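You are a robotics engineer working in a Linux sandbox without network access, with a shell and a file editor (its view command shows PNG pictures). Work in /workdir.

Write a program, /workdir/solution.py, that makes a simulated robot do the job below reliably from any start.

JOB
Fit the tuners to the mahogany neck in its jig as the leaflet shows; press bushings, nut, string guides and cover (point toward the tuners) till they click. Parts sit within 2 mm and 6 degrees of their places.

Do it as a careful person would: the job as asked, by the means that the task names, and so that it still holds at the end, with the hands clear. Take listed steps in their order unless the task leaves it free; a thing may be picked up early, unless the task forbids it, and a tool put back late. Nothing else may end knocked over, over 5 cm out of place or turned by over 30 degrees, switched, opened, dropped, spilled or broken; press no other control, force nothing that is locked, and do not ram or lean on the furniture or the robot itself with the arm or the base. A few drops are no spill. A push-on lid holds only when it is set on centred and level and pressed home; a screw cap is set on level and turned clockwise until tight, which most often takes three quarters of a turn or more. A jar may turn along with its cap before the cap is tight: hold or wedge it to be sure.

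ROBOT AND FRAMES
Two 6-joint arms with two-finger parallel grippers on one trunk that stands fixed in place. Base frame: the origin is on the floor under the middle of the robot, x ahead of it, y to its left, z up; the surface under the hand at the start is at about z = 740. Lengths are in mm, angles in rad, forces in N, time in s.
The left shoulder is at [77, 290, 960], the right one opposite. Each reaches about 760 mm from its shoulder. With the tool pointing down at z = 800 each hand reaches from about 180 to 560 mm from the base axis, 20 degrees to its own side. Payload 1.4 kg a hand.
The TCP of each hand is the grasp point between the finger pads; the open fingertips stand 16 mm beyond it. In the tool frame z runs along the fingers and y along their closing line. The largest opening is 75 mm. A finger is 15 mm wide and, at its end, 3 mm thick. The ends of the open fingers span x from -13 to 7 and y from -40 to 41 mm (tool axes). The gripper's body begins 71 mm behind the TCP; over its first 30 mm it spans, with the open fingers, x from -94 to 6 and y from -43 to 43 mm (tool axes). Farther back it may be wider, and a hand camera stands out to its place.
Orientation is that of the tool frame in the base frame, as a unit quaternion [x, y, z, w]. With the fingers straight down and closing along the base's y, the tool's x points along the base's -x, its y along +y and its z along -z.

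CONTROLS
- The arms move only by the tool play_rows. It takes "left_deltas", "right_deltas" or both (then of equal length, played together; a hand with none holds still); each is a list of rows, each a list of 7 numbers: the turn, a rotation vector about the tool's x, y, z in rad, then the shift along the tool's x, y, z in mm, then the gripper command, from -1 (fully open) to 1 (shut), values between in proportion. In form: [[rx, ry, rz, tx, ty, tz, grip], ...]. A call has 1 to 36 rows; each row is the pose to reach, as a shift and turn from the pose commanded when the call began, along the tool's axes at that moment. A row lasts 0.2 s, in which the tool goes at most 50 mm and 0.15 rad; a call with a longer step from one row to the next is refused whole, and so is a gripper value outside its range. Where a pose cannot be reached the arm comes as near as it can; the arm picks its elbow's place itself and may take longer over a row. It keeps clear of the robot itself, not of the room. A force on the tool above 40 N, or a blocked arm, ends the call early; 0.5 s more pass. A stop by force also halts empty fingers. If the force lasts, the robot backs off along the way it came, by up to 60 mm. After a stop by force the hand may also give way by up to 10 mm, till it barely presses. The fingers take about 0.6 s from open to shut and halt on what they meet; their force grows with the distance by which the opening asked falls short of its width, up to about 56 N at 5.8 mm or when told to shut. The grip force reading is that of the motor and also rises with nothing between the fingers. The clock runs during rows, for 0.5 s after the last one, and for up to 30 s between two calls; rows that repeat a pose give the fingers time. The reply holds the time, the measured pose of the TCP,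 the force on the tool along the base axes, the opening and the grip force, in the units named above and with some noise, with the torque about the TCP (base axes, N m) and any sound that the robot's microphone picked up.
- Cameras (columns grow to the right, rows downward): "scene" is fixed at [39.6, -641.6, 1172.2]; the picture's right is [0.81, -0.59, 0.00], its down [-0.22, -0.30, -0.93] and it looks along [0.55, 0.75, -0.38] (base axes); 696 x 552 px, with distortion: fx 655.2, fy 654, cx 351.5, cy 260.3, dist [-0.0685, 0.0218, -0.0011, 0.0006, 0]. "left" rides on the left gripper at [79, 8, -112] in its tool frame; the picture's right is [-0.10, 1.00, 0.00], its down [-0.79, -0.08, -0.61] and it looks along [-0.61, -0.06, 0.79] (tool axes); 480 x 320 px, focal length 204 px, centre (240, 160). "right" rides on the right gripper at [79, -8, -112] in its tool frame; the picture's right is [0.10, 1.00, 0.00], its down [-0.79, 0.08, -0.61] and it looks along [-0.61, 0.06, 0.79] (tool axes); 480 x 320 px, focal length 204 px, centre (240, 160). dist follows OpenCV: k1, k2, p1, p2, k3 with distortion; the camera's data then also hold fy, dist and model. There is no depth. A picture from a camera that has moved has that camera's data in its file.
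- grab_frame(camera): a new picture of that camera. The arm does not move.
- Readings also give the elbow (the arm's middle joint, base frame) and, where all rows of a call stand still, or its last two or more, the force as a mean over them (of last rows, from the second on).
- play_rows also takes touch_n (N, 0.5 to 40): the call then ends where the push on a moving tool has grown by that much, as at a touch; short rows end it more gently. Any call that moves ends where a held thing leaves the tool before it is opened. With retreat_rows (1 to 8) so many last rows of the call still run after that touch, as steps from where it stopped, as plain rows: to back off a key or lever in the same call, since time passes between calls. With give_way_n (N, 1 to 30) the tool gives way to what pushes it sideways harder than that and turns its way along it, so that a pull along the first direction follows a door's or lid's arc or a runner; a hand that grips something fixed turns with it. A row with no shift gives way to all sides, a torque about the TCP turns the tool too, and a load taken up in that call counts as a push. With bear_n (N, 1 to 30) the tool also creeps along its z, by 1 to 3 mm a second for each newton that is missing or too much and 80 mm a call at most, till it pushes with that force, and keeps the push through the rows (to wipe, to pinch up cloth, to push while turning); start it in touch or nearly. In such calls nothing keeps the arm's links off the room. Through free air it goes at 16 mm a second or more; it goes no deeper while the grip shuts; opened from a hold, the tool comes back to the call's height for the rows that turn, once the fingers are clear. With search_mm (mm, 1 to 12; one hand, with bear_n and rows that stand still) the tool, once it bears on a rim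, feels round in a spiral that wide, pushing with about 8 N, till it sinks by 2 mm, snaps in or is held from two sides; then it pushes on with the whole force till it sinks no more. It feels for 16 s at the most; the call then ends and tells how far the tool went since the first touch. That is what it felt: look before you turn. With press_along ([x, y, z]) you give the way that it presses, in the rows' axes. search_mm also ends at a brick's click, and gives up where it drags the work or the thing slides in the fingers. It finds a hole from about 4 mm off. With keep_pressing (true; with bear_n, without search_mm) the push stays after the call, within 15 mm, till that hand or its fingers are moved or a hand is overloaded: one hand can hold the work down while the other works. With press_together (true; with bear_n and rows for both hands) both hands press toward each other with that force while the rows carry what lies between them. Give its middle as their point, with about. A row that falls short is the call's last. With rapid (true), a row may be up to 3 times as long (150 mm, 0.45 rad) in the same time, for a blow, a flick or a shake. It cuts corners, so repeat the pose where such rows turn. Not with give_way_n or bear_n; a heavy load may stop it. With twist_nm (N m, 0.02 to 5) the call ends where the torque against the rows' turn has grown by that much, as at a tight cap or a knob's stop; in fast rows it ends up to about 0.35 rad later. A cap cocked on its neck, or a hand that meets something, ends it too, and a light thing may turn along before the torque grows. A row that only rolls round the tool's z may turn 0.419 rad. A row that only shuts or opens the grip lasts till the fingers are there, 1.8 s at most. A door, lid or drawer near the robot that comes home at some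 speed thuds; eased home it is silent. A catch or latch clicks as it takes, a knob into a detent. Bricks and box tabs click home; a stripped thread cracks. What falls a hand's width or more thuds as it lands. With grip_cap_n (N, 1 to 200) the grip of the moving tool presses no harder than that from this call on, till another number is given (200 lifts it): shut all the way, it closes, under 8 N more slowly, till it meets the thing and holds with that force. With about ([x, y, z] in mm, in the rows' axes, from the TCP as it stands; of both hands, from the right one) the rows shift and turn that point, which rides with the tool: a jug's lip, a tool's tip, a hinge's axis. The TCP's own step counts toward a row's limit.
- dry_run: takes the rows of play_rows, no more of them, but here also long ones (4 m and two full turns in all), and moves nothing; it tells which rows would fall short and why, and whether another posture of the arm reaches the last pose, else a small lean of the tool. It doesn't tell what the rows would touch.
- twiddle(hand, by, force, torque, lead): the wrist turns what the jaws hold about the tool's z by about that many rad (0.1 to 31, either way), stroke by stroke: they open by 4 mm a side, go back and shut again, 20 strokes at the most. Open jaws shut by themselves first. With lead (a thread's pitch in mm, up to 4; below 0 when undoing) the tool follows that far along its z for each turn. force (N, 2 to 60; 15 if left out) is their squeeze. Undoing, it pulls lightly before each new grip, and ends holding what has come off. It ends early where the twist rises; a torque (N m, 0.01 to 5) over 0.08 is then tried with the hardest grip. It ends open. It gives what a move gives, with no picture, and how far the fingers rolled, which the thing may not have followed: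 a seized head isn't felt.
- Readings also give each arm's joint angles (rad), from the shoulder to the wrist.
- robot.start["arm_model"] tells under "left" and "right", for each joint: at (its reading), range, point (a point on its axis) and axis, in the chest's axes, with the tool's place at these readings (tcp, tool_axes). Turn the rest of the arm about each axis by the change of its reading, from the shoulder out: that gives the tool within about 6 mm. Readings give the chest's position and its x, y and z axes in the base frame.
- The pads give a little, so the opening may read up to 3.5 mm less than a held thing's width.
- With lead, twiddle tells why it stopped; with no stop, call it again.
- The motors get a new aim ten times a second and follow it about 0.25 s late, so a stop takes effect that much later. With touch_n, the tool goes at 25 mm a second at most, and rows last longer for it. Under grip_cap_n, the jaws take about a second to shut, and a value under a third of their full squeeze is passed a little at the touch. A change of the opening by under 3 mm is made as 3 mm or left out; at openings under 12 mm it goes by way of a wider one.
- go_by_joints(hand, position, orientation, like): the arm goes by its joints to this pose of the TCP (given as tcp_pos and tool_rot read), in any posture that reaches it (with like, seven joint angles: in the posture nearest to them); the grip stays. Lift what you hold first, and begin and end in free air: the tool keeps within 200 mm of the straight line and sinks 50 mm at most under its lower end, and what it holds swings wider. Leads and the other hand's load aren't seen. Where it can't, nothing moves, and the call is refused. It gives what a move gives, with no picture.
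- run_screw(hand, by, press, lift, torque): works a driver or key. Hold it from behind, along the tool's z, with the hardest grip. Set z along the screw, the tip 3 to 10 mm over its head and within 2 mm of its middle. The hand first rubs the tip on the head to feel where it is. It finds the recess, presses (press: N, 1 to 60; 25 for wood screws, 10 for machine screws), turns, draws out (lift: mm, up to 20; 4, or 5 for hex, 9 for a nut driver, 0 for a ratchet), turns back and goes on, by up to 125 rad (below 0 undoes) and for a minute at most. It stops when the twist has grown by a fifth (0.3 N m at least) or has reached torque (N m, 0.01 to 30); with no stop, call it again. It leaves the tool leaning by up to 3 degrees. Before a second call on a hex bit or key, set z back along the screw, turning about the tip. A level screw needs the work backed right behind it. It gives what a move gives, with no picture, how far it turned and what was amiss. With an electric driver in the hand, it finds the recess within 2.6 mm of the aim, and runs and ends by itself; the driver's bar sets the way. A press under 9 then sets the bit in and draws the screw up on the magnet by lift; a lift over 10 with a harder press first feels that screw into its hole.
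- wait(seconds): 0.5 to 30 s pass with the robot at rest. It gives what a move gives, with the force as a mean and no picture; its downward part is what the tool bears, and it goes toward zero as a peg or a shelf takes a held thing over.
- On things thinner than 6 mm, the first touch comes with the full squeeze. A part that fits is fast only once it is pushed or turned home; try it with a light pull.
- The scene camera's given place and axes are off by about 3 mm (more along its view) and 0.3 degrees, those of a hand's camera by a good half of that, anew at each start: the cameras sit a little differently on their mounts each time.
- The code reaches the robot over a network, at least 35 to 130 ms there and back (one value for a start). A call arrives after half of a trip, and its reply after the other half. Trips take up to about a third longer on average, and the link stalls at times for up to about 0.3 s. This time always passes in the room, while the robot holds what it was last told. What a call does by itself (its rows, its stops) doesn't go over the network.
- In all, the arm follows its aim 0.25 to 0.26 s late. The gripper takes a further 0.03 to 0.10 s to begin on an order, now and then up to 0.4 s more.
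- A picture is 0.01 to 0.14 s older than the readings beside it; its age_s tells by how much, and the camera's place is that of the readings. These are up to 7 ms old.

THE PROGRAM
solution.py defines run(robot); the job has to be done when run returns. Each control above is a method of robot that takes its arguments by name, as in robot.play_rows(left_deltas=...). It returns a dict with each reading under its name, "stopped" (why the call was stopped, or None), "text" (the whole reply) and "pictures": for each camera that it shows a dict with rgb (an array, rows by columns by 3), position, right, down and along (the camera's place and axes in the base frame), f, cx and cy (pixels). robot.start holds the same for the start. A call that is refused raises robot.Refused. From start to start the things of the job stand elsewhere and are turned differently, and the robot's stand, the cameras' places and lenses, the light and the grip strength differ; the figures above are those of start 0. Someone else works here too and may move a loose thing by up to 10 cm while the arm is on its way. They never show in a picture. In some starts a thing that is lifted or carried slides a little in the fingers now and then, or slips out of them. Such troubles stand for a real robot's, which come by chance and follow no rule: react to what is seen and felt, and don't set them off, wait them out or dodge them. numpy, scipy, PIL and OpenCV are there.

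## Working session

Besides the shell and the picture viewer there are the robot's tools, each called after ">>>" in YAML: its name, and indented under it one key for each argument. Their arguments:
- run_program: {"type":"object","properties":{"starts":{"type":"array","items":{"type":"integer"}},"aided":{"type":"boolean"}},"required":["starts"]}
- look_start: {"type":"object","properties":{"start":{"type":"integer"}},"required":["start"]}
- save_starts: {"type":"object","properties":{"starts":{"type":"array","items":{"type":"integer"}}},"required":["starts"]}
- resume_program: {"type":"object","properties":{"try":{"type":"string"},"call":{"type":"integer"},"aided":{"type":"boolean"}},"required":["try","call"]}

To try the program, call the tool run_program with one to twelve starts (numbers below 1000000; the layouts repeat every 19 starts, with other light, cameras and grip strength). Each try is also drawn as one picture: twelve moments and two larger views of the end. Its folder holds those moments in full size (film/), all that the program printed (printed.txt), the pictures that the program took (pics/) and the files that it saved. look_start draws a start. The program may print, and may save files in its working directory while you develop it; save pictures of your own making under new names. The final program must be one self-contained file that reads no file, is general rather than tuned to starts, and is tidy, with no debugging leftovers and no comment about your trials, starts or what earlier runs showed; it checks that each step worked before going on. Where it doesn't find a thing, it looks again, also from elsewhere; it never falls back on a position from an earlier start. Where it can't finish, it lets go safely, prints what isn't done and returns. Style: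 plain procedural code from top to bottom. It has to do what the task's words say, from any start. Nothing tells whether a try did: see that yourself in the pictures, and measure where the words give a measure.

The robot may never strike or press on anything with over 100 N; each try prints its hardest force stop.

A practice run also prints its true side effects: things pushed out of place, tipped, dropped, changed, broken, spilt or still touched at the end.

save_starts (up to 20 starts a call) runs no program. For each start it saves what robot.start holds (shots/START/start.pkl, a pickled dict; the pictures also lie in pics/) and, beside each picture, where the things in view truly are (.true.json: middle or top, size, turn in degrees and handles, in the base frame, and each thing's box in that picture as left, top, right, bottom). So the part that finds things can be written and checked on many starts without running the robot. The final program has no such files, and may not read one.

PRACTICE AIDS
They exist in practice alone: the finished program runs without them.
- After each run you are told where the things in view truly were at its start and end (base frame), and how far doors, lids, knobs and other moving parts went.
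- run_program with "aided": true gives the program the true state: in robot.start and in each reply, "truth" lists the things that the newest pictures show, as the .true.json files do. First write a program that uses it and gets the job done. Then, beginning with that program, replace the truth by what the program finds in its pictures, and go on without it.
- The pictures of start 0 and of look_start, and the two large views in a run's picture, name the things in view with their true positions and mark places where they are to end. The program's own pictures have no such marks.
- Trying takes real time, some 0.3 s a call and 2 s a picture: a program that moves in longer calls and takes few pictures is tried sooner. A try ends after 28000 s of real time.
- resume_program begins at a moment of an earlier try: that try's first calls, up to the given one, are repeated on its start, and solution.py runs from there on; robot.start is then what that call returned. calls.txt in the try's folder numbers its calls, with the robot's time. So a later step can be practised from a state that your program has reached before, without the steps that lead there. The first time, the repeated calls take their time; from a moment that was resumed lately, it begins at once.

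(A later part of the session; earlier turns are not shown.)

```bash
cd /workdir && wc -l src/*.py && cat src/j_neck.py
```

```text
   231 src/a_base.py
   143 src/b_views.py
   203 src/c_bench.py
   478 src/d_parts.py
   340 src/e_motion.py
   179 src/f_survey.py
   309 src/g_plan.py
   473 src/h_handle.py
    47 src/i_job.py
   221 src/j_neck.py
   133 src/k_fit.py
   117 src/z_run.py
  2874 total


# ---------------------------------------------------------------- the neck

NECK_WEIGHT, NECK_LEVEL, POST_TOP, NECK_OPENING = 4.0, 770.3, 796.6, 66.0
NECK_SEARCH = [(60, -330), (-60, -330), (-60, -170), (60, -170), (60, 0), (-60, 0), (-60, 200), (60, 200)]


def neck_grip(start, goal, along=NECK_BALANCE):
    """The left tool's pose on the neck; it leans no farther than the reach demands, lest the neck roll in the fingers."""
    choices = np.array([(yaw * DEG, pitch * DEG, lean * DEG, lift) for yaw in (-90, 90) for pitch in range(-20, 31, 5)
                        for lean in range(-24, 39, 2) for lift in (0, 4, 8)])
    grips = np.array([pose(turn(-Y * lean) @ pointing_down(yaw, pitch), (0, along, 16 + 7 * abs(lean) + lift)) for yaw, pitch, lean, lift in choices])
    _, pitches, leans, lifts = choices.T
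    costs = 8 * leans**2 + 0.08 * np.maximum(abs(leans) / DEG - 18, 0) ** 2 + 3 * (pitches - 0.1) ** 2 + 0.3 * lifts
    for frame, weight in ((start, 0.3), (shifted(start, 45 * Z), 0.3), (goal, 1), (shifted(goal, 45 * Z), 0.3)):
        costs += weight * (reach_cost("left", frame @ grips) + body_cost("left", frame @ grips, NECK_OPENING))
    S.neck_known = False
    map_obstacles()
    S.neck_known = True
    costs += np.minimum(clash_cost(start @ grips, NECK_OPENING, stroke=NECK_OPENING - 45), 25)
    if costs.min() == np.inf:
        raise Setback("the neck is out of reach")
    note("neckgrip", choice=choices[costs.argmin()] / [DEG, DEG, DEG, 1], cost=costs.min())
    return grips[costs.argmin()]


def neck_goal(lift=0.0):
    return S.body["jig"] @ pose(position=(0, POST_OFFSET, NECK_LEVEL + lift))


def neck_berth():
    """Where on its cradle the neck is best taken from: as it lay, or nearer to the robot if that is far off."""
    distance = length((S.cradle @ [0, NECK_BALANCE, 0, 1])[:2] + S.origin[:2] - [60, 300])
    return shifted(S.cradle, -X * np.clip(S.cradle[0, 3] - 105, 0, 25) * (distance > 603))


def neck_offsets(goal):
    """How far the neck's head, its middle and its heel are from where this pose has them."""
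    points = np.outer([0, NECK_BALANCE, NECK_END], Y)
    return apply(S.body["neck"], points) - apply(goal, points)


def neck_is_down(across=1.3):
    """Whether the neck lies true; the margin kept for errors of measurement shrinks with each setback."""
    (head, middle, _), across = neck_offsets(neck_goal()), min(across + 0.2 * S.setbacks, 1.9)
    return max(length(head[:2]), length(middle[:2])) < across and max(abs(head[2]), abs(middle[2])) < 1.5


def neck_is_on_posts():
    head = neck_offsets(neck_goal())[0]
    return length(head[:2]) < 4 and head[2] < POST_TOP - NECK_LEVEL - 3.5


def see_neck():
    """Measures where the neck lies, by views of its head, its middle and its heel; seeks it if it has moved."""
    known = S.body["neck"]
    for sought in (False, True):
        if sought:
            x, y = apply(known, NECK_BALANCE * Y[None])[0, :2]
            targets = [(np.clip(x + i, -110, 130), np.clip(y + j, -250, 480)) for i, j in NECK_SEARCH]
            views = overview(np.array(targets), 250)
            find_neck(views, (x, y, 765), (110, 110, 25), (0.07, 1.3, 0.4))
            note("findneck", views=views, neck=dg(S.body["neck"]), truth_=trf("mahog", 0))
        disturb("neck", [0.003, 0.02, 0.005, 1.5, 1.5, 1], NECK_BALANCE * Y)
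        disturb("jig", [0, 0, 0.001, 0.4, 0.4, 0], 240 * Y)
        views = overview(apply(S.body["neck"], np.outer([-45, 60, 250, 490], Y))[:, :2], 210)
        note("neck", views=views, off=list(neck_offsets(neck_goal())), neck=dg(S.body["neck"]), truth_=trf("mahog", 0))
        if sum(view.neck_matches for view in views) > max(70 - 10 * S.setbacks, 40) * len(views) > 0:
            return
    S.body["neck"] = known
    raise Setback("the neck isn't to be found")


def see_carried_neck(hands, doubt=1.0):
    """Measures how the neck hangs in the left hand, whose arm flexes under the load."""
    arm, state, part = S.arm["left"], ARM_STATE["left"], BODY_STATE["neck"]
    S.body["neck"] = tool_pose("left") @ arm.held.frame
    S.spread[state, state][-6:, -6:] += np.diag(2 * doubt * REMAINDER) ** 2
    modes, carried = error_modes("left", arm.reading, arm.angles, arm.slack), np.eye(STATE_SIZE)
    modes[3:] += np.cross(modes[:3].T, S.body["neck"][:3, 3] - tool_pose("left")[:3, 3]).T
    carried[part], carried[part, state] = 0, modes
    S.spread = carried @ S.spread @ carried.T
    disturb("neck", [0.02, 0.015 * doubt, 0.002 * doubt, 0.4 * doubt, 2.5, 0.4 * doubt], NECK_BALANCE * Y)
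    for hand in hands:
        look(hand)
    note("carried", views=[S.seen[hand] for hand in hands], off=list(neck_offsets(neck_goal())), roll=dg(S.body["neck"])[1] / DEG)
    arm.held.frame = inverse(tool_pose("left")) @ S.body["neck"]


def steer_neck(frame):
    held = S.arm["left"].held
    nudge("left", frame @ inverse(held.frame), (held.frame @ [0, 80, 0, 1])[:3], [170, 60, 200])


def reach_round_neck(grip):
    """Brings the open left fingers down on both sides of the neck."""
    tool = S.body["neck"] @ grip
    S.arm["left"].grip = 1 - NECK_OPENING / 37.5
    travel("left", shifted(tool, -45 * tool[:3, 2]))
    disturb("neck", [0.001, 0.005, 0.001, 1, 1, 0.3], NECK_BALANCE * Y)
    if look("left").neck_matches < 25:
        raise Setback("the neck isn't where it was")
    tool = S.body["neck"] @ grip
    glide("left", shifted(tool, -12 * tool[:3, 2]), 8)
    settle("left", tool, 1.5, 2, 4, np.zeros(3), pace=5)
    note("shut", miss=twist_between(tool, tool_pose("left")))
    if length(miss_of("left", tool, np.zeros(3))) > 6:
        raise Setback("the fingers don't get down beside the neck")


def leave_neck():
    S.arm["left"].held = None
    set_fingers("left", NECK_OPENING)
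    tool = tool_pose("left")
    glide("left", shifted(tool, -45 * tool[:3, 2]), 8)


def draw_neck_in():
    """Slides a neck that lies far off to its berth, between loose fingers: first on one block of the cradle, then on the other."""
    for along, block, pivot in ((175, -20, 517), (335, 517, -20)):
        way = apply(neck_berth() - S.body["neck"], block * Y[None])[0]
        if way[0] < -8 and abs(way[2]) < 3:
            reach_round_neck(neck_grip(S.body["neck"], neck_berth(), along))
            set_fingers("left", 2 * neck_half_width(along) + 4)
            tool = shifted(tool_pose("left"), (way[0] * (pivot - along) / (pivot - block) - 2.5) * X)
            glide("left", tool, 3)
            settle("left", tool, 1.5, 3, 2, np.zeros(3))
            leave_neck()
            centre = apply(S.body["neck"], pivot * Y[None])[0]
            S.body["neck"] = twisted(S.body["neck"], np.r_[0, 0, way[0] / (pivot - block), 0, 0, 0], centre)
            disturb("neck", [0, 0, 0.008, 1, 1, 0], pivot * Y)
            see_neck()


def grasp_neck(goal):
    arm = S.arm["left"]
    reach_round_neck(neck_grip(S.body["neck"], goal))
    set_fingers("left", 0)
    arm.held = Record(kind="neck", frame=inverse(tool_pose("left")) @ S.body["neck"], width=48)
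    check_grip("left")
    see_carried_neck(["left"], 3)
    bear("left", NECK_WEIGHT)
    see_carried_neck(["left"], 2)


def release_neck(frame):
    """Lets the neck down the last bit to this pose, and takes the hand off it."""
    steer_neck(shifted(frame, -Z))
    S.body["neck"] = frame
    bear("left", 0.0)
    leave_neck()


def carry_neck(frame, pace):
    if glide("left", frame @ inverse(S.arm["left"].held.frame), pace)["stopped"]:
        raise Setback("the neck met something on its way")
    see_carried_neck(["left"], 2)


def carry_neck_over(frame):
    """Lifts the neck clear of the posts, levels it and brings it over this pose."""
    middle, goal = (apply(each, NECK_BALANCE * Y[None])[0] for each in (S.body["neck"], frame))
    carry_neck(shifted(S.body["neck"], max(POST_TOP + 4 - middle[2], 8) * Z), 6)
    carry_neck(shifted(frame, np.r_[0.85 * (middle - goal)[:2], POST_TOP + 20 - goal[2]]), 8)
    carry_neck(shifted(frame, (POST_TOP + 18 - goal[2]) * Z), 10)


def put_neck_down():
    """Lets go of the neck where it is safe: on the posts if it is on them, or else on its cradle."""
    see_carried_neck(["left"], 2)
    frame = neck_goal() if neck_is_on_posts() else neck_berth()
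    if not neck_is_on_posts():
        carry_neck_over(frame)
    for lift in (10, 3, 3):
        steer_neck(shifted(frame, lift * Z))
        see_carried_neck(["left"])
    release_neck(frame)


def lower_neck():
    """Steers the carried neck, watched by the right camera, over the posts and down on them."""
    clear, waited = POST_TOP - NECK_LEVEL, 0
    travel("right", viewpoint("right", neck_goal(clear + 10)[:3, 3], 200, steepness=17 * DEG)[0], np.inf)
    for _ in range(90):
        see_carried_neck(HANDS)
        head, middle, heel = neck_offsets(neck_goal())
        astray = max(length(head[:2]), abs(middle[0]) / 1.4) - 0.07 * waited
        if neck_is_on_posts():
            lift = max(head[2] - 9, 3)
            if head[2] < 5.5 and heel[2] < 6 and astray < 0.6:
                return
        elif astray < (0.9 if head[2] > clear + 1.5 else 1.6) and head[2] < clear + 7 and middle[2] > clear - 1.5:
            lift, waited = clear - 7, -1
        else:
            lift = clear + 4
        waited += lift in (3, clear + 4) or waited < 0
        steer_neck(neck_goal(lift))
    raise Setback("the neck won't go down over the posts")


def mount_neck():
    """Puts the neck on the tuners' posts, or sets it straight if it is on them."""
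    see_neck()
    if S.setbacks and not neck_is_on_posts():
        if abs(neck_offsets(neck_goal())[0, 0]) < 95:
            grasp_neck(neck_berth())
            put_neck_down()
            see_neck()
        seat_tuners()
    if not neck_is_down():
        draw_neck_in()
        grasp_neck(neck_goal())
        if not neck_is_on_posts():
            carry_neck_over(neck_goal())
        lower_neck()
        release_neck(neck_goal())
        see_neck()
    if not neck_is_down():
        raise Setback("the neck doesn't lie true")
    note_neck_in_place()
```

```bash
cd /workdir && cat src/z_run.py && cat mk.py && cat sb.sh
```

```text
# ---------------------------------------------------------------- the job

def lay_down(hand):
    """Lowers whatever is between the fingers until it touches, and lets go of it."""
    arm = S.arm[hand]
    arm.held, arm.load = None, 0.0
    glide(hand, shifted(tool_pose(hand), (TABLE + 12 - tool_pose(hand)[2, 3]) * Z), 5, touch_n=12)
    set_fingers(hand, arm.width + 25)


def free_hands():
    """Leaves both hands open and up, setting down what they still hold."""
    for hand, arm in S.arm.items():
        if arm.held and arm.held.kind == "neck":
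            put_neck_down()
        elif arm.held:
            rise(hand)
            set_aside(hand)
        if arm.load:
            bear(hand, 0.0)
        if arm.grip > 0.9 and arm.width > 20:
            lay_down(hand)
        elif arm.grip > 0.6:
            set_fingers(hand, 22)
        rise(hand)


def see_jig():
    """Finds the jig again, which may have been dragged a little; what stands in it has gone along."""
    before = S.body["jig"]
    for _ in range(3):
        known = S.body["jig"]
        disturb("jig", [0, 0, 0.02, 6, 6, 0], 240 * Y, ["neck"] if neck_is_on_posts() else [])
        views = overview(apply(known, np.outer([-50, 30, 490], Y))[:, :2], 250, 30.0)
        if neck_is_on_posts() and sum(view.neck_matches for view in views) < 60:
            seat = inverse(S.body["neck"]) @ S.body["jig"]
            see_neck()
            if abs(S.body["neck"][2, 3] - NECK_LEVEL) < 2:
                S.body["jig"] = S.body["neck"] @ seat
        note("jig", moved=twist_between(known, S.body["jig"]))
        if length(twist_between(known, S.body["jig"])[3:]) < 3:
            break
    for part in S.parts:
        if part.fitted or part.lodged:
            part.frame = S.body["jig"] @ inverse(before) @ part.frame


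def accomplish(task, step, *details):
    """Takes a step of the job, and takes it afresh after each setback."""
    outer = S.setbacks
    for S.setbacks in range(14):
        try:
            free_hands()
            if S.setbacks and S.neck_known:
                see_jig()
            if S.missed_at is not None:
                spot, S.missed_at = S.missed_at, None
                search_round(spot)
            step(*details)
            S.setbacks = outer
            for arm in S.arm.values():
                arm.refused = []
            return
        except (Setback, S.robot.Refused) as trouble:
            print(f"{task}: {trouble}")
            note("setback", trouble=str(trouble))
    raise Defeat


def check_neck():
    """Sets the neck straight again if the pressing has shifted it."""
    see_neck()
    note("final", off=list(neck_offsets(neck_goal())))
    if not neck_is_down(1.8):
        mount_neck()


def withdraw():
    """Takes the hands away from the work; what can't be set down in good order is lowered until it touches."""
    for hand, arm in S.arm.items():
        try:
            free_hands()
        except (Setback, S.robot.Refused):
            pass
        try:
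            if arm.held:
                lay_down(hand)
            park(hand)
        except (Setback, S.robot.Refused) as trouble:
            print(f"The {hand} hand stays where it is: {trouble}")


# The steps in the leaflet's order: name, function, and the function's arguments.
STEPS = [("finding the things", survey), ("the tuners", seat_tuners), ("the neck", mount_neck),
         *((f"bushing {k + 1}", fit_part, "bushing", (x, y, 8.1)) for k, (x, y) in enumerate(POSTS)),
         ("the nut", fit_part, "nut", (0, 103.55, 20.3)), ("the cover", fit_part, "cover", (0, 74, 7.9)),
         *((f"string guide {k + 1}", fit_part, "guide", (x, y, 7.6)) for k, (x, y) in enumerate(GUIDE_HOLES)),
         ("the last check of the neck", check_neck)]


def run(robot):
    begin(robot)
    work()


def work():
    try:
        for step in STEPS[S.done:]:
            accomplish(*step)
            S.done += 1
            checkpoint(step[0])
        print("All parts are fitted.")
    except Defeat:
        print("Not done:", ", ".join(step[0] for step in STEPS[S.done:]))
    withdraw()
# mk.py CHECKPOINT|- 'body' : writes an experiment as solution.py
import sys,textwrap
ck=sys.argv[1];body=sys.stdin.read()
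open('/workdir/solution.py','w').write('''import os;os.environ['OMP_NUM_THREADS']='1';os.environ['OPENBLAS_NUM_THREADS']='1'
import sys;sys.path.insert(0,'/workdir')
from lib import *
from rec import Tape,DevStop
def run(robot):
    robot=Tape(robot);t0=time.time()
    try:
        %s
%s
    except (Setback,DevStop) as e: print('STOP',repr(e))
    finally: savelog();print(robot.n,'%%.0fs'%%(time.time()-t0))
'''%("begin(robot)" if ck=='-' else "restore(robot,'/workdir/runs/%s.pkl')"%ck,textwrap.indent(body,' '*8)))
#!/bin/bash
# sb.sh RUN lo hi : condensed log
awk -v a=$2 -v b=$3 '$1>=a && $1<=b' runs/$1/log.txt | grep -v ' nudge \| settle \| press force\| carried \| jig moved\| seated ' | sed -e 's/np.float64//g; s/  */ /g; s/\[ /[/g; s/ \]/]/g; s/views\?=//; s/part=//; s/change=/ch=/; s/ slid=False.*//; s/move=hand=//; s/trouble=//' | cut -c1-${4:-150}
```

```bash
cd /workdir && cat src/c_bench.py | sed -n 1,203p
```

```text
# ---------------------------------------------------------------- the bench and its landmarks

TABLE, TABLE_FRONT = 740.0, -210.0
# Slabs as (body, centre x, centre y, half width, half length, top).
SLABS = {"jig": ("jig", 0, 239.2, 52, 316.3, 754), "nest": ("jig", 0, 0, 35.8, 62.1, 765),
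         "cork": ("jig", 0, 518, 36, 26, 770), "strip": ("strip", 0, 0, 24, 260, 749),
         "board": ("board", 0, 0, 130, 75, 749)}
# Surfaces whose edges are landmarks: the colour channel that falls across the edge, the least and
# greatest tone (red, blue, brightness) just inside it, and whether only its far edges will do.
SURFACES = {"jig": (1, 0, 0, 0.25, -9, -0.1, 9, -0.03, 9, 0), "nest": (-1, 0, 1, -9, 0.35, -9, 9, 9, 9, 0),
            "cork": (1, 0, 0, 0.45, -9, -0.4, 9, 9, 9, 0), "strip": (1, 0, 0, 0.36, -9, -0.8, 9, 9, 0.45, 0),
            "board": (1, 0, 0, 0.36, -9, -0.8, 9, 9, 0.45, 0), "mahogany": (1, 0, 0, 0.6, -9, -1.1, 9, 9, 0.3, 0),
            "fret": (1, 0, 0, 0.15, -0.2, -0.3, 0.7, 0.4, 9, 0), "rosewood": (0, -1, 0, 0.2, -0.05, -1.7, 0.9, 0.6, -0.3, 1)}

# The neck's frame has its origin under the headstock, midway between the middle post holes.
HEAD_TOP, FINGERBOARD_TOP, NECK_BALANCE, NECK_END = 14.0, 26.0, 255.0, 545.2
POSTS = [(x, y) for y in (-40, 0, 40) for x in (21, -21)]
GUIDE_HOLES = [(19, 70.2), (-19, 70.2)]
CAVITY = (4.0, 63, 85)  # half width, from, to
NUT_EDGE = 105.9
HEAD_SIDE = [(0, -72.2), (38.7, -61), (37.2, -20), (36.7, 20), (36.5, 50), (35, 62), (32.5, 73), (28.7, 83), (24, 93)]


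def outline_marks(body, surface, corners, spacing, closed=True):
    """Landmarks along a level outline that has the surface on its left, seen from above."""
    corners, rows = np.array(corners, float), []
    for start, end in zip(corners, np.roll(corners, -1, 0) if closed else corners[1:]):
        count = max(round(length(end - start) / spacing), 1)
        for share in (np.arange(count) + 0.5) / count:
            rows.append(np.r_[start + share * (end - start), unit(end - start), SURFACES[surface],
                              list(BODY_STATE).index(body)])
    return np.array(rows)


def rectangle(x, y, wide, long, height):
    return [[x + i * wide, y + j * long, height] for i, j in ((-1, -1), (1, -1), (1, 1), (-1, 1))]


def circle(x, y, radius, height, count):
    angles, reach = np.arange(count) * 2 * np.pi / count, radius / np.cos(np.pi / count)
    return np.c_[x + reach * np.cos(angles), y + reach * np.sin(angles), np.full(count, height)]


def bench_marks():
    return np.vstack([outline_marks(body, name, rectangle(*slab), 4 if name == "nest" else 6)
                      for name, (body, *slab) in SLABS.items()])


def neck_half_width(y):
    return 21.5 + (y - NUT_EDGE) * 6 / (NECK_END - NUT_EDGE)


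def neck_marks():
    side = [(x, y, HEAD_TOP) for x, y in HEAD_SIDE]
    holes = [circle(x, y, 4.8, HEAD_TOP, 12) for x, y in POSTS] + [circle(x, y, 2.25, HEAD_TOP, 8) for x, y in GUIDE_HOLES]
    holes.append(rectangle(0, (CAVITY[1] + CAVITY[2]) / 2, CAVITY[0], (CAVITY[2] - CAVITY[1]) / 2, HEAD_TOP))
    frets = NUT_EDGE + 610 * (1 - 2 ** (-np.arange(22) / 12))
    marks = [outline_marks("neck", "mahogany", [(-x, y, z) for x, y, z in side[:0:-1]] + side, 5, False)]
    marks += [outline_marks("neck", "mahogany", hole[::-1], 3) for hole in holes]
    marks += [outline_marks("neck", "fret", [(-15 * k, y - 1.3 * k, FINGERBOARD_TOP + 0.6), (15 * k, y - 1.3 * k, FINGERBOARD_TOP + 0.6)], 8, False)
              for y in frets[1:] for k in (1, -1)]
    marks += [outline_marks("neck", "fret", circle(0, frets[n - 1:n + 1].mean(), 3.5, FINGERBOARD_TOP, 8), 9) for n in (3, 5, 7, 9, 15, 17, 19)]
    marks.append(outline_marks("neck", "rosewood", [(k * neck_half_width(y), y, FINGERBOARD_TOP) for k, y in (
        (1, NUT_EDGE), (1, NECK_END), (-1, NECK_END), (-1, NUT_EDGE))], 7, False))
    return np.vstack(marks)


def expect_body(name, frame, spread, pivot=(0, 0, 0)):
    """Starts over with a body that is thought to lie about here."""
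    part = BODY_STATE[name]
    S.body[name], S.state[part], S.spread[part], S.spread[:, part] = frame, 0, 0, 0
    disturb(name, spread, pivot)


def disturb(name, spread, pivot=(0, 0, 0), riders=()):
    """Allows that a body, with those that ride on it, may have been turned about a point of it, and shifted, by so much."""
    modes, centre = np.zeros((STATE_SIZE, 6)), (S.body[name] @ np.r_[pivot, 1])[:3]
    for each in (name, *riders):
        modes[BODY_STATE[each]] = np.eye(6)
        modes[BODY_STATE[each]][3:, :3] = np.cross(centre - S.body[each][:3, 3], np.eye(3)).T
    S.spread += modes * np.square(spread) @ modes.T


def match_marks(view, camera, points, tangents, marks, reach):
    """Seeks each landmark across its edge; gives its error in pixels and whether it was found."""
    pixels, normals, _, _ = edge_geometry(camera, points, tangents)
    steps = np.arange(-np.ceil(reach.max()) - 3, np.ceil(reach.max()) + 3.1, 0.5)
    line = pixels[:, None] + normals[:, None] * steps[:, None]
    channel = np.sum(sample(view.rgb, line) * marks[:, None, 6:9], -1)
    tone = np.roll(sample(view.tone, line), 3, 1)
    fall = np.roll(channel, 2, 1) - np.roll(channel, -2, 1)
    good = np.all((tone > marks[:, None, 9:12]) & (tone < marks[:, None, 12:15]), -1) & (fall > 10)
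    inner, outer = np.roll(channel, 3, 1), np.roll(channel, -4, 1)
    good &= (inner - outer > 0.2 * np.maximum(abs(inner), abs(outer))) & (abs(steps) <= reach[:, None])
    good &= sample(view.mask, line, cv2.INTER_NEAREST) == 0
    error, merit = best_peaks(fall, good * fall * np.exp(-(steps / reach[:, None]) ** 2), steps)
    return error, merit > 0


def locate(view, widest):
    """Corrects the camera's pose and the filter by the landmarks in a picture.

    The landmarks that are surest come first; as they pin the pose down, the others come in reach.
    """
    arm, names = S.arm[view.hand], list(BODY_STATE)
    modes = np.zeros((30, STATE_SIZE))
    modes[:6, ARM_STATE[view.hand]] = error_modes(view.hand, arm.reading, arm.angles, arm.slack)
    modes[6:, 68:] = np.eye(24)
    prior = inverse(modes @ S.spread @ modes.T + 1e-12 * np.eye(30))
    start = true_camera(view.hand, arm.reading, arm.angles, arm.slack)
    hub = (start @ inverse(arm.mount))[:3, 3]
    twists, normal, marks = np.zeros(30), prior, S.marks
    owner = marks[:, 16].astype(int)
    for stage in range(8):
        camera = twisted(start, twists[:6], hub)
        frames = np.array([twisted(S.body[name], twists[6 + 6 * k:12 + 6 * k]) for k, name in enumerate(names)])[owner]
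        points = np.einsum("nij,nj->ni", frames[:, :3, :3], marks[:, :3]) + frames[:, :3, 3]
        tangents = np.einsum("nij,nj->ni", frames[:, :3, :3], marks[:, 3:6])
        pixels, _, gain, depth = edge_geometry(camera, points, tangents)
        slopes = np.zeros((len(marks), 30))
        slopes[:, :6] = -np.c_[np.cross(points - hub, gain), gain]
        for k in range(4):
            slopes[:, 6 + 6 * k:12 + 6 * k] = np.c_[np.cross(points - frames[:, :3, 3], gain), gain] * (owner == k)[:, None]
        doubt = np.sqrt(np.sum(slopes @ inverse(normal) * slopes, 1))
        seen = (depth > 30) & (depth < 480) & np.all((pixels > 3) & (pixels < (476, 316)), 1) & (doubt < widest)
        outward = np.cross(tangents, Z)
        seen &= (np.sum(gain * outward, 1) > 0.25) & (sample(view.mask, pixels, cv2.INTER_NEAREST) == 0)
        seen &= (marks[:, 15] == 0) | (np.sum(outward * (points - camera[:3, 3]), 1) > 0)
        if seen.sum() < 8:
            return view
        reach = np.maximum(3 * doubt[seen], max(5 - stage / 2, 2))
        error, found = match_marks(view, camera, points[seen], tangents[seen], marks[seen], reach)
        slopes, error, scale = slopes[seen][found], error[found], np.maximum(reach[found] / 6, 0.3)
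        step = np.zeros(30)
        for _ in range(4):
            weight = (0.02 if stage < 4 else 0.15) / (scale**2 + (error - slopes @ step) ** 2)
            normal = prior + slopes.T * weight @ slopes
            step = np.linalg.solve(normal, slopes.T @ (weight * error) - prior @ twists)
        twists += step
        if stage >= 4 and reach.max() < 4 and abs(slopes @ step).max(initial=0) < 0.3:
            break
    matched = owner[seen][found][abs(error - slopes @ step) < 0.7]
    view.matches, view.neck_matches = len(matched), np.sum(matched == names.index("neck"))
    if view.matches < 25:
        return view
    spreading = S.spread @ modes.T @ prior
    S.state += spreading @ twists
    S.spread -= spreading @ (inverse(prior) - inverse(normal)) @ spreading.T
    S.spread = (S.spread + S.spread.T) / 2
    for name in names:
        S.body[name], S.state[BODY_STATE[name]] = twisted(S.body[name], S.state[BODY_STATE[name]]), 0
    view.camera = true_camera(view.hand, arm.reading, arm.angles, arm.slack)
    return view


def look(hand, widest=9.0):
    """Takes a picture and places it by the landmarks whose doubt is less than so many pixels."""
    return locate(snap(hand), widest)


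def nest_in(view):
    """The middle of the blue nest in the bench frame as this view has it, or None."""
    blue = ((view.tone[..., 1] > 0.35) & (view.tone[..., 2] > -1.1) & (view.tone[..., 0] < 0.05)).astype(np.uint8)
    count, labels, stats, _ = cv2.connectedComponentsWithStats(cv2.morphologyEx(blue, cv2.MORPH_OPEN, np.ones((3, 3))))
    if count < 2 or stats[1:, 4].max() < 150:
        return None
    points = on_level(view.camera, np.argwhere(labels == 1 + stats[1:, 4].argmax())[:, ::-1], 762)
    return np.percentile(points, [2, 98], axis=0).mean(0) * [1, 1, 0]


def anchor(view):
    """Ties this arm's errors to the nest, which the view has to show whole."""
    arm, middle = S.arm[view.hand], nest_in(view)
    if middle is None:
        raise Setback("the nest isn't in view")
    modes = np.zeros((6, STATE_SIZE))
    modes[:, ARM_STATE[view.hand]] = error_modes(view.hand, arm.reading, arm.angles, arm.slack)
    lever = middle + 762 * Z - (view.camera @ inverse(arm.mount))[:3, 3]
    sight = middle + 762 * Z - view.camera[:3, 3]
    slopes = (np.eye(3) - np.outer(sight / sight[2], Z))[:2] @ np.c_[np.cross(np.eye(3), lever).T, np.eye(3)] @ modes
    gain = S.spread @ slopes.T @ inverse(slopes @ S.spread @ slopes.T + 9 * np.eye(2))
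    S.state -= gain @ middle[:2]
    S.spread -= gain @ slopes @ S.spread
    return locate(view, 9.0)


def centre_origin():
    """Moves the bench's place in the base frame by what the errors of both arms' feet have in common."""
    common = S.state[FEET].mean(0)
    S.origin, S.state[FEET] = S.origin - np.r_[common, 0], S.state[FEET] - common


def expect_bench():
    """What is known of the bench before the first look: its layout, but not quite its place."""
    S.marks = bench_marks()
    expect_body("strip", pose(position=(-129.5, 187.5, 0)), [1e-5, 1e-5, 0.02, 7, 7, 0.01])
    expect_body("board", pose(position=(0, -187, 0)), [1e-5, 1e-5, 0.05, 8, 8, 0.01])
    expect_body("neck", pose(position=(132, 0, 0)), [1e-5] * 6)
    expect_body("jig", np.eye(4), [1e-5] * 6)
    for both in FEET.T:
        S.spread[np.ix_(both, both)] += 20.0**2
```

```bash
cd /workdir && cat src/e_motion.py
```

```text
# ---------------------------------------------------------------- moving the arms

STIFFNESS = np.array([80, 80, 80, 10, 10, 10]) * 1e3  # of the joints, in N mm a rad
PRELOAD = 5.0  # the force with which the tool stays on a part between two pushes
MOST_STRAIN = 0.183  # in rad; an arm whose big joints are wound up farther counts as blocked
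WINDUP_LIMITS = np.array([0.015, 0.015, 0.015, 0.04, 0.04, 0.04])
TRUNK = np.array([(0, 0, 829), (148, 425, 27)])  # the middle and the half sizes of the shelf, in the base frame
# Balls that enclose the gripper: centre, radius, and the share of the opening by which each moves outward.
GRIPPER_BALLS = np.array([(87, 0, -126, 25, 0), (-21, 11, -71, 45, 0), (-52, 0, -150, 42, 0), (-101, 29, -50, 5, 0),
                          (0, 0, 3, 21, 0.5), (-15, -8, -35, 41, 0.5), (-82, 13, -67, 26, 0.5),
                          (6, 9, -17, 17, 0.5), (6, 14, -29, 17, 0.5), (6, 19, -41, 17, 0.5), (6, 23, -55, 17, 0.5)])
PARKED = {"left": pose(pointing_down(0.6), (250, 500, 930)), "right": pose(pointing_down(-0.6), (250, -520, 930))}


def other(hand):
    return HANDS[hand == "left"]


def reach_cost(hand, tools):
    """How awkward these tool poses are for the arm; infinite where it can't take them."""
    angles = joint_angles(hand, shifted(tools, S.origin))
    offsets = S.state[ARM_STATE[hand]][:6]
    room = np.minimum(angles - offsets - LOWER, UPPER - angles + offsets).min(-1)
    stretch = 5 * np.maximum(1.55 - angles[..., 2], 0) ** 2 + 60 * np.maximum(0.65 - angles[..., 2], 0)
    return np.where((room > 0.06) & (angles[..., 2] > 0.45), stretch + 12 * np.maximum(0.3 - room, 0) ** 2, np.inf)


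def body_cost(hand, tools, openings=25.0, margin=0.0):
    """A penalty for poses that, by the arm's readings, bring the gripper near the shelf in front of the robot's shoulders."""
    centres = GRIPPER_BALLS[:, :3] + np.reshape(openings, (-1, 1, 1)) * GRIPPER_BALLS[:, 4:] * Y
    points = apply(shifted(tools, S.origin), np.concatenate([centres, centres * [1, -1, 1]], 1))
    near = points[..., 0].min(-1) < TRUNK[1, 0] + 80
    if near.any():
        probe = pose(pointing_down(), tools[near][:, :3, 3].mean(0))
        points = points + (reading_for(hand, probe) - shifted(probe, S.origin))[:3] @ [0, 0, -70, 1]
    beyond = abs(points - TRUNK[0]) - TRUNK[1]
    room = (length(np.maximum(beyond, 0)) + np.minimum(beyond.max(-1), 0) - np.tile(GRIPPER_BALLS[:, 3], 2)).min(-1) - margin
    return np.where(room > 0, (np.maximum(17 - room, 0) / 6) ** 2, np.inf)


def with_lag(hand, reading, angles, lag):
    """The command that lies ahead of a reading by these joint angles, and by those that bear the load."""
    axes, points, frame = joint_axes(hand, angles)
    strain = np.cross(axes, reading[:3, 3] - points)[:, 2] * S.arm[hand].load / STIFFNESS
    return joint_axes(hand, angles + lag + strain)[2] @ inverse(frame) @ reading


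def relax(hand):
    """Takes the arm's command to be just what it reads."""
    arm = S.arm[hand]
    arm.lag, arm.windup, arm.command = np.zeros(6), np.zeros(6), arm.reading


def command_of(hand):
    """The command that rows have to start from, so that it can't creep far ahead of a tool that is held back."""
    arm = S.arm[hand]
    expected = with_lag(hand, arm.reading, arm.angles, arm.lag + arm.windup)
    if arm.load or arm.command is None:
        arm.command = expected
    surplus = twist_between(expected, arm.command)
    return twisted(expected, surplus * (1 - 9 / max(length(surplus * [100, 100, 100, 1, 1, 1]), 9)))


def rows_for(hand, start, commands):
    steps = inverse(start) @ np.array(commands)
    turns = turn_of(steps)
    for before, vector in zip(turns, turns[1:]):
        if length(vector - before) > np.pi:
            vector -= 2 * np.pi * unit(vector)
    return np.c_[turns, steps[:, :3, 3], np.full(len(steps), S.arm[hand].grip)].tolist()


def play(hand, rows, **options):
    """Plays rows, and notices when a part leaves the fingers."""
    steps = np.vstack([np.r_[np.zeros(6), rows[0][6]], rows])
    splits = np.maximum(length(np.diff(steps[:, :3], axis=0)) / 0.14, length(np.diff(steps[:, 3:6], axis=0)) / 45).astype(int) + 1
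    rows = np.vstack([np.linspace(before, row, count + 1)[1:] for before, row, count in zip(steps, steps[1:], splits)])[:36]
    reply = call("play_rows", **{hand + "_deltas": rows.tolist()}, **options)
    take_readings(reply)
    if S.arm[hand].angles[2] < 0.9:  # a stretched arm goes on swinging for a while
        take_readings(call("wait", seconds=1.0))
    if reply["stopped"]:
        relax(hand)
    elif "out of reach" in reply["text"] or S.arm[hand].command is None:
        S.arm[hand].command = None
    else:
        S.arm[hand].command = S.arm[hand].command @ pose(turn(rows[-1, :3]), rows[-1, 3:6])
    for each in HANDS:
        check_grip(each)
    return reply


def falls_short(hand, rows):
    return "fall short" in call("dry_run", **{hand + "_deltas": rows})["text"]


def check_grip(hand):
    arm = S.arm[hand]
    if arm.held and not max(arm.held.width - 4.5, 2.5) < arm.width < arm.held.width + 2.5:
        note("lost", width=arm.width, at=tool_pose(hand)[:3, 3])
        kind, arm.held, arm.load = arm.held.kind, None, 0.0
        S.missed_at = None if kind == "neck" else tool_pose(hand)[:3, 3]
        raise Setback(f"the {kind} isn't in the fingers as it should be")


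def friction_band(angles):
    """How far each joint trails its command while it turns; the shoulder's friction grows with its load."""
    spread = UPPER_ARM * np.sin(angles[1]) + FOREARM * np.sin(angles[1] + angles[2] - ELBOW_BEND)
    return np.array([0.004, 0.004 + 2.4e-5 * spread, 0.0085, 0.0065, 0.006, 0.005])


def follow(hand, readings, **options):
    """Leads the arm through these readings, allowing for the friction in its joints.

    arm.lag tells where each joint's command stands in the band within which the joint sticks,
    and arm.windup how far it has gone beyond that while the tool was held up.
    """
    arm = S.arm[hand]
    path = joint_angles(hand, np.array([arm.reading, *readings]))
    path = np.where(np.isnan(path), arm.angles, path)
    start, commands = command_of(hand), []
    for reading, before, angles in zip(readings, path, path[1:]):
        pull = np.clip(abs(angles - before) / 0.001 - 0.3, 0, 1)
        arm.lag = arm.lag + pull * (np.sign(angles - before) * friction_band(angles) - arm.lag)
        commands.append(with_lag(hand, reading, angles, arm.lag))
    arm.windup = np.zeros(6)
    return play(hand, rows_for(hand, start, commands), **options)


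def jacobian(hand, point):
    """The twist about a point of the tool that each joint makes."""
    arm = S.arm[hand]
    axes, points, _ = joint_axes(hand, arm.angles)
    lever = (arm.reading @ np.r_[point, 1])[:3] - points
    return np.c_[axes, np.cross(axes, lever)].T


def nudge(hand, tool, point, stiffness, pace=3.0):
    """A small move that brings a point of the tool to its place, at the cost of a slight turn.

    Turning a joint backward is unsure, so joints that would have to are left out where others can do the job.
    """
    arm, now = S.arm[hand], tool_pose(hand)
    miss = twist_between(now @ pose(position=point), tool @ pose(position=point))
    weights = np.r_[stiffness, 1, 1, 1]
    slopes, band = jacobian(hand, point) * weights[:, None], friction_band(arm.angles)
    best = (np.inf, None)
    for used in np.ndindex((2,) * 6):
        active = slopes * used
        step = np.linalg.solve(active.T @ active + 400 * np.eye(6), active.T @ (weights * miss))
        doubt = (0.14 * abs(np.sign(step) * band - arm.lag) + 0.0003) * used
        cost = np.sum((weights * miss - active @ step) ** 2) + np.sum((slopes * doubt) ** 2) + 400 * step @ step
        best = min(best, (cost, step), key=lambda option: option[0])
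    step, start, angles = best[1], arm.reading, arm.angles
    edge = np.where(step != 0, np.sign(step) * band, arm.lag)
    lag = arm.lag + 0.8 * (edge - arm.lag)
    count, kept = int(length(miss[3:]) / pace) + 1, np.clip(arm.windup, -WINDUP_LIMITS, WINDUP_LIMITS) * (miss[5] < 0.5)
    commands = [with_lag(hand, start, angles, lag + kept + step * (k + 1) / count) for k in range(count)]
    reply = play(hand, rows_for(hand, command_of(hand), commands))
    moved = arm.angles - angles
    note("nudge", ask=(step * 1e3).round().astype(int).tolist(), got=(moved * 1e3).round().astype(int).tolist(), surplus=twist_between(with_lag(hand, arm.reading, arm.angles, edge), arm.reading if arm.command is None else arm.command))
    if not reply["stopped"]:
        ahead = lag + step - moved
        arm.lag = np.where((moved * step > 0) & (abs(moved) > 0.0015), edge, np.clip(ahead, -band, band))
        held_up = slopes[5] @ (moved - step) > min(1.0, -0.6 * miss[5]) and miss[5] < -0.5
        arm.windup = (kept + ahead - arm.lag) * held_up
    return reply


def press(hand, point, peaks):
    """Pushes straight down through a point of the tool and eases off again, harder each time, until something clicks.

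    Each joint is wound up by just the torque that it has to bear, so that the soft wrist doesn't fold.
    """
    arm = S.arm[hand]
    start, angles, strain = arm.reading, arm.angles, -jacobian(hand, point)[5] / STIFFNESS
    command = command_of(hand)
    peaks = np.unique(np.minimum(peaks, MOST_STRAIN / abs(strain[:3]).max()))
    swells = [PRELOAD + (peak - PRELOAD) * np.sin(np.linspace(0, np.pi, 30)) for peak in peaks]
    for forces in [np.linspace(0, PRELOAD, 8), *swells]:
        commands = [with_lag(hand, start, angles, arm.lag + force * strain) for force in forces]
        rows = rows_for(hand, command, commands)
        if falls_short(hand, rows):
            break
        stopped = play(hand, rows)["stopped"]
        command = arm.reading if stopped else commands[-1]
        note("press", force=forces.max(), read=arm.force, moved=twist_between(start @ pose(position=point), arm.reading @ pose(position=point)))
        if S.clicks > 0 or stopped:
            break
    play(hand, rows_for(hand, command, straight(command, start, 10)))
    arm.lag, arm.windup = np.zeros(6), np.zeros(6)


def bear(hand, load):
    """Winds the joints up to carry this weight."""
    arm = S.arm[hand]
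    before = with_lag(hand, arm.reading, arm.angles, arm.lag)
    arm.load, arm.command = load, None
    play(hand, rows_for(hand, before, straight(before, with_lag(hand, arm.reading, arm.angles, arm.lag), 3)))


def straight(start, end, pace):
    twist = twist_between(start, end)
    count = int(max(length(twist[3:]) / pace, length(twist[:3]) / min(0.1, pace / 100))) + 1
    return [twisted(start, twist * k / count) for k in range(1, count + 1)]


def glide(hand, tool, pace=20.0, **options):
    """Moves the tool straight to a pose, at so many mm a row."""
    readings = straight(S.arm[hand].reading, reading_for(hand, tool), pace)
    for first in range(0, len(readings), 36):
        reply = follow(hand, readings[first:first + 36], **options)
        if reply["stopped"]:
            break
    return reply


def miss_of(hand, tool, point=12 * Z):
    """How far a point of the tool is from where it would be in this pose."""
    return (tool @ np.r_[point, 1] - tool_pose(hand) @ np.r_[point, 1])[:3]


def settle(hand, tool, across, along, tries, point=12 * Z, pace=3.0, lever=0.0):
    """Nudges the tool until its point is so near its place, sideways and in height; a swing counts as at this lever."""
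    def is_near():
        miss = miss_of(hand, tool, point)
        note("settle", miss=miss, across=across, q3=S.arm[hand].angles[2], swing=twist_between(tool_pose(hand), tool)[2] / DEG)
        return np.hypot(length(miss[:2]), lever * twist_between(tool_pose(hand), tool)[2]) < across and abs(miss[2]) < along

    for _ in range(tries):
        if is_near() or nudge(hand, tool, point, [70, 70, max(70, 2 * lever)], pace)["stopped"]:
            break
    return is_near()


def clear_height():
    """The height at which the tool, with what it holds, passes over all that is on the bench."""
    kinds = [arm.held.kind for arm in S.arm.values() if arm.held]
    return 895.0 if "neck" in kinds else 838.0 if kinds and not kinds[0].endswith("tuner") else 850.0


def rise(hand):
    """Lifts the tool, drawing it toward the shoulder where the arm is too short."""
    tool = tool_pose(hand)
    if tool[2, 3] < clear_height() - 8:
        glide(hand, above(hand, tool, clear_height()))


def above(hand, tool, height):
    """The nearest pose at this height over a tool pose that the arm can take, clear of the robot's body."""
    inward = unit((np.array([60, 300 * SIDE[hand], 0]) - S.origin - tool[:3, 3]) * [1, 1, 0])
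    lifted = shifted(tool, Z * max(height - tool[2, 3], 0))
    changes = np.array([(lean, back, 0) for back in (0, 10, 25, 50) for lean in (0, 0.1, 0.2, 0.35)] + [(0, 0, ahead) for ahead in (15, 30, 50)])
    options = np.array([twisted(lifted, np.r_[np.cross(Z, inward) * lean, inward * back + ahead * X]) for lean, back, ahead in changes])
    ways = np.array([[twisted(tool, share * twist_between(tool, option)) for share in (0.25, 0.5, 0.75, 1)] for option in options])
    crowding = np.minimum(body_cost(hand, ways, S.arm[hand].width), 30).mean(1)
    return options[np.argmin(np.minimum(reach_cost(hand, options), 50) + 0.5 * crowding + changes @ [3, 0.08, 0.02])]


def sweep(hand, tool, pace=30.0):
    """Swings the arm through free air by its joints, never lower than on a straight line."""
    arm, goal = S.arm[hand], reading_for(hand, tool)
    start, end = arm.angles, joint_angles(hand, goal)
    if np.isnan(end).any():
        raise Setback(f"a place is out of the {hand} arm's reach")
    shares = np.linspace(0, 1, 41)
    path = np.array([joint_axes(hand, start + share * (end - start))[2] for share in shares])
    misfit = twist_between(path[0], arm.reading), twist_between(path[-1], goal)
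    path = np.array([twisted(step, (1 - share) * misfit[0] + share * misfit[1]) for step, share in zip(path, shares)])
    path[:, 2, 3] = np.maximum(path[:, 2, 3], np.linspace(path[0, 2, 3], path[-1, 2, 3], 41))
    effort = np.maximum(length(np.diff(path[:, :3, 3], axis=0)) / pace, length(turn_of(inverse(path[:-1]) @ path[1:])) / (pace / 260))
    effort = np.r_[0, np.cumsum(effort + 1e-9)]
    count = int(effort[-1]) + 1
    places = np.interp(np.arange(1, count + 1) * effort[-1] / count, effort, np.arange(41))
    readings = [twisted(path[k], (place - k) * twist_between(path[k], path[k + 1]))
                for place, k in zip(places, np.minimum(places.astype(int), 39))]
    for first in range(0, count, 24):
        if follow(hand, readings[first:first + 24])["stopped"]:
            raise Setback(f"the {hand} arm was stopped on its way")
    arm.command = None


def park(hand):
    if length(S.arm[hand].reading[:3, 3] - PARKED[hand][:3, 3]) > 60 and not S.arm[hand].held:
        rise(hand)
        sweep(hand, shifted(PARKED[hand], -S.origin))


def travel(hand, tool, slack=15.0):
    """Takes the tool up, across and down to within so much of a pose, with the other arm out of the way."""
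    park(other(hand))
    S.active = hand
    rise(hand)
    sweep(hand, above(hand, tool, clear_height()))
    for _ in range(2):
        if length(miss_of(hand, tool)) > 5 and glide(hand, tool)["stopped"]:
            raise Setback(f"the {hand} hand was stopped")
    if length(miss_of(hand, tool)) > slack:
        raise Setback(f"the {hand} hand didn't get to its place")


def can_reach(hand, tools):
    """Asks the robot whether the arm gets through these poses without meeting the robot's body, and notes if it doesn't."""
    arm, top = S.arm[hand], above(hand, tools[0], clear_height())
    readings = [reading_for(hand, tool) for tool in (top, *straight(top, tools[0], 25), *tools[1:])]
    end = joint_angles(hand, readings[0])
    if not np.isnan(end).any():
        park(other(hand))
        way = np.array([joint_axes(hand, angles)[2] for angles in np.linspace(arm.angles, end, 6)[1:-1]])
        way[:, 2, 3] = np.maximum(way[:, 2, 3], np.linspace(arm.reading[2, 3], readings[0][2, 3], 6)[1:-1])
        if not falls_short(hand, rows_for(hand, command_of(hand), [*way, *readings])):
            return True
    arm.refused.append(tools[-1])
    return False


def set_fingers(hand, width, **options):
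    """Opens or shuts the fingers to a width; 0 shuts them with force."""
    S.arm[hand].grip = float(np.clip(1 - width / 37.5, -1, 1))
    return play(hand, [[0, 0, 0, 0, 0, 0, S.arm[hand].grip]] * 2, **options)


def viewpoint(hand, target, distance, yaw=None, steepness=18 * DEG):
    """A tool pose from which the camera sees the target from this far, well ahead of the fingers."""
    outward = target + S.origin - [60, 300 * SIDE[hand], 0]
    wanted = np.arctan2(outward[1], outward[0]) if yaw is None else yaw
    options, costs = [], []
    for swing in np.arange(-90, 91, 15) * DEG:
        for pitch in np.arange(-20, 41, 10) * DEG:
            rotation = pointing_down(wanted + swing, pitch)
            sight = rotation @ [-np.sin(steepness), 0, np.cos(steepness)]
            options.append(pose(rotation, target - distance * sight - rotation @ S.arm[hand].mount[:3, 3]))
            costs.append(abs(swing) + 2 * abs(pitch))
    options = np.array(options)
    options[:, 2, 3] = np.maximum(options[:, 2, 3], 825)
    nearness = np.maximum(170 - (options @ S.arm[hand].mount)[:, 0, 3] - S.origin[0], 0) / 20
    costs = costs + reach_cost(hand, options) + body_cost(hand, options, S.arm[hand].width, 10) + nearness
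    return options[np.argmin(costs)], np.min(costs)
```

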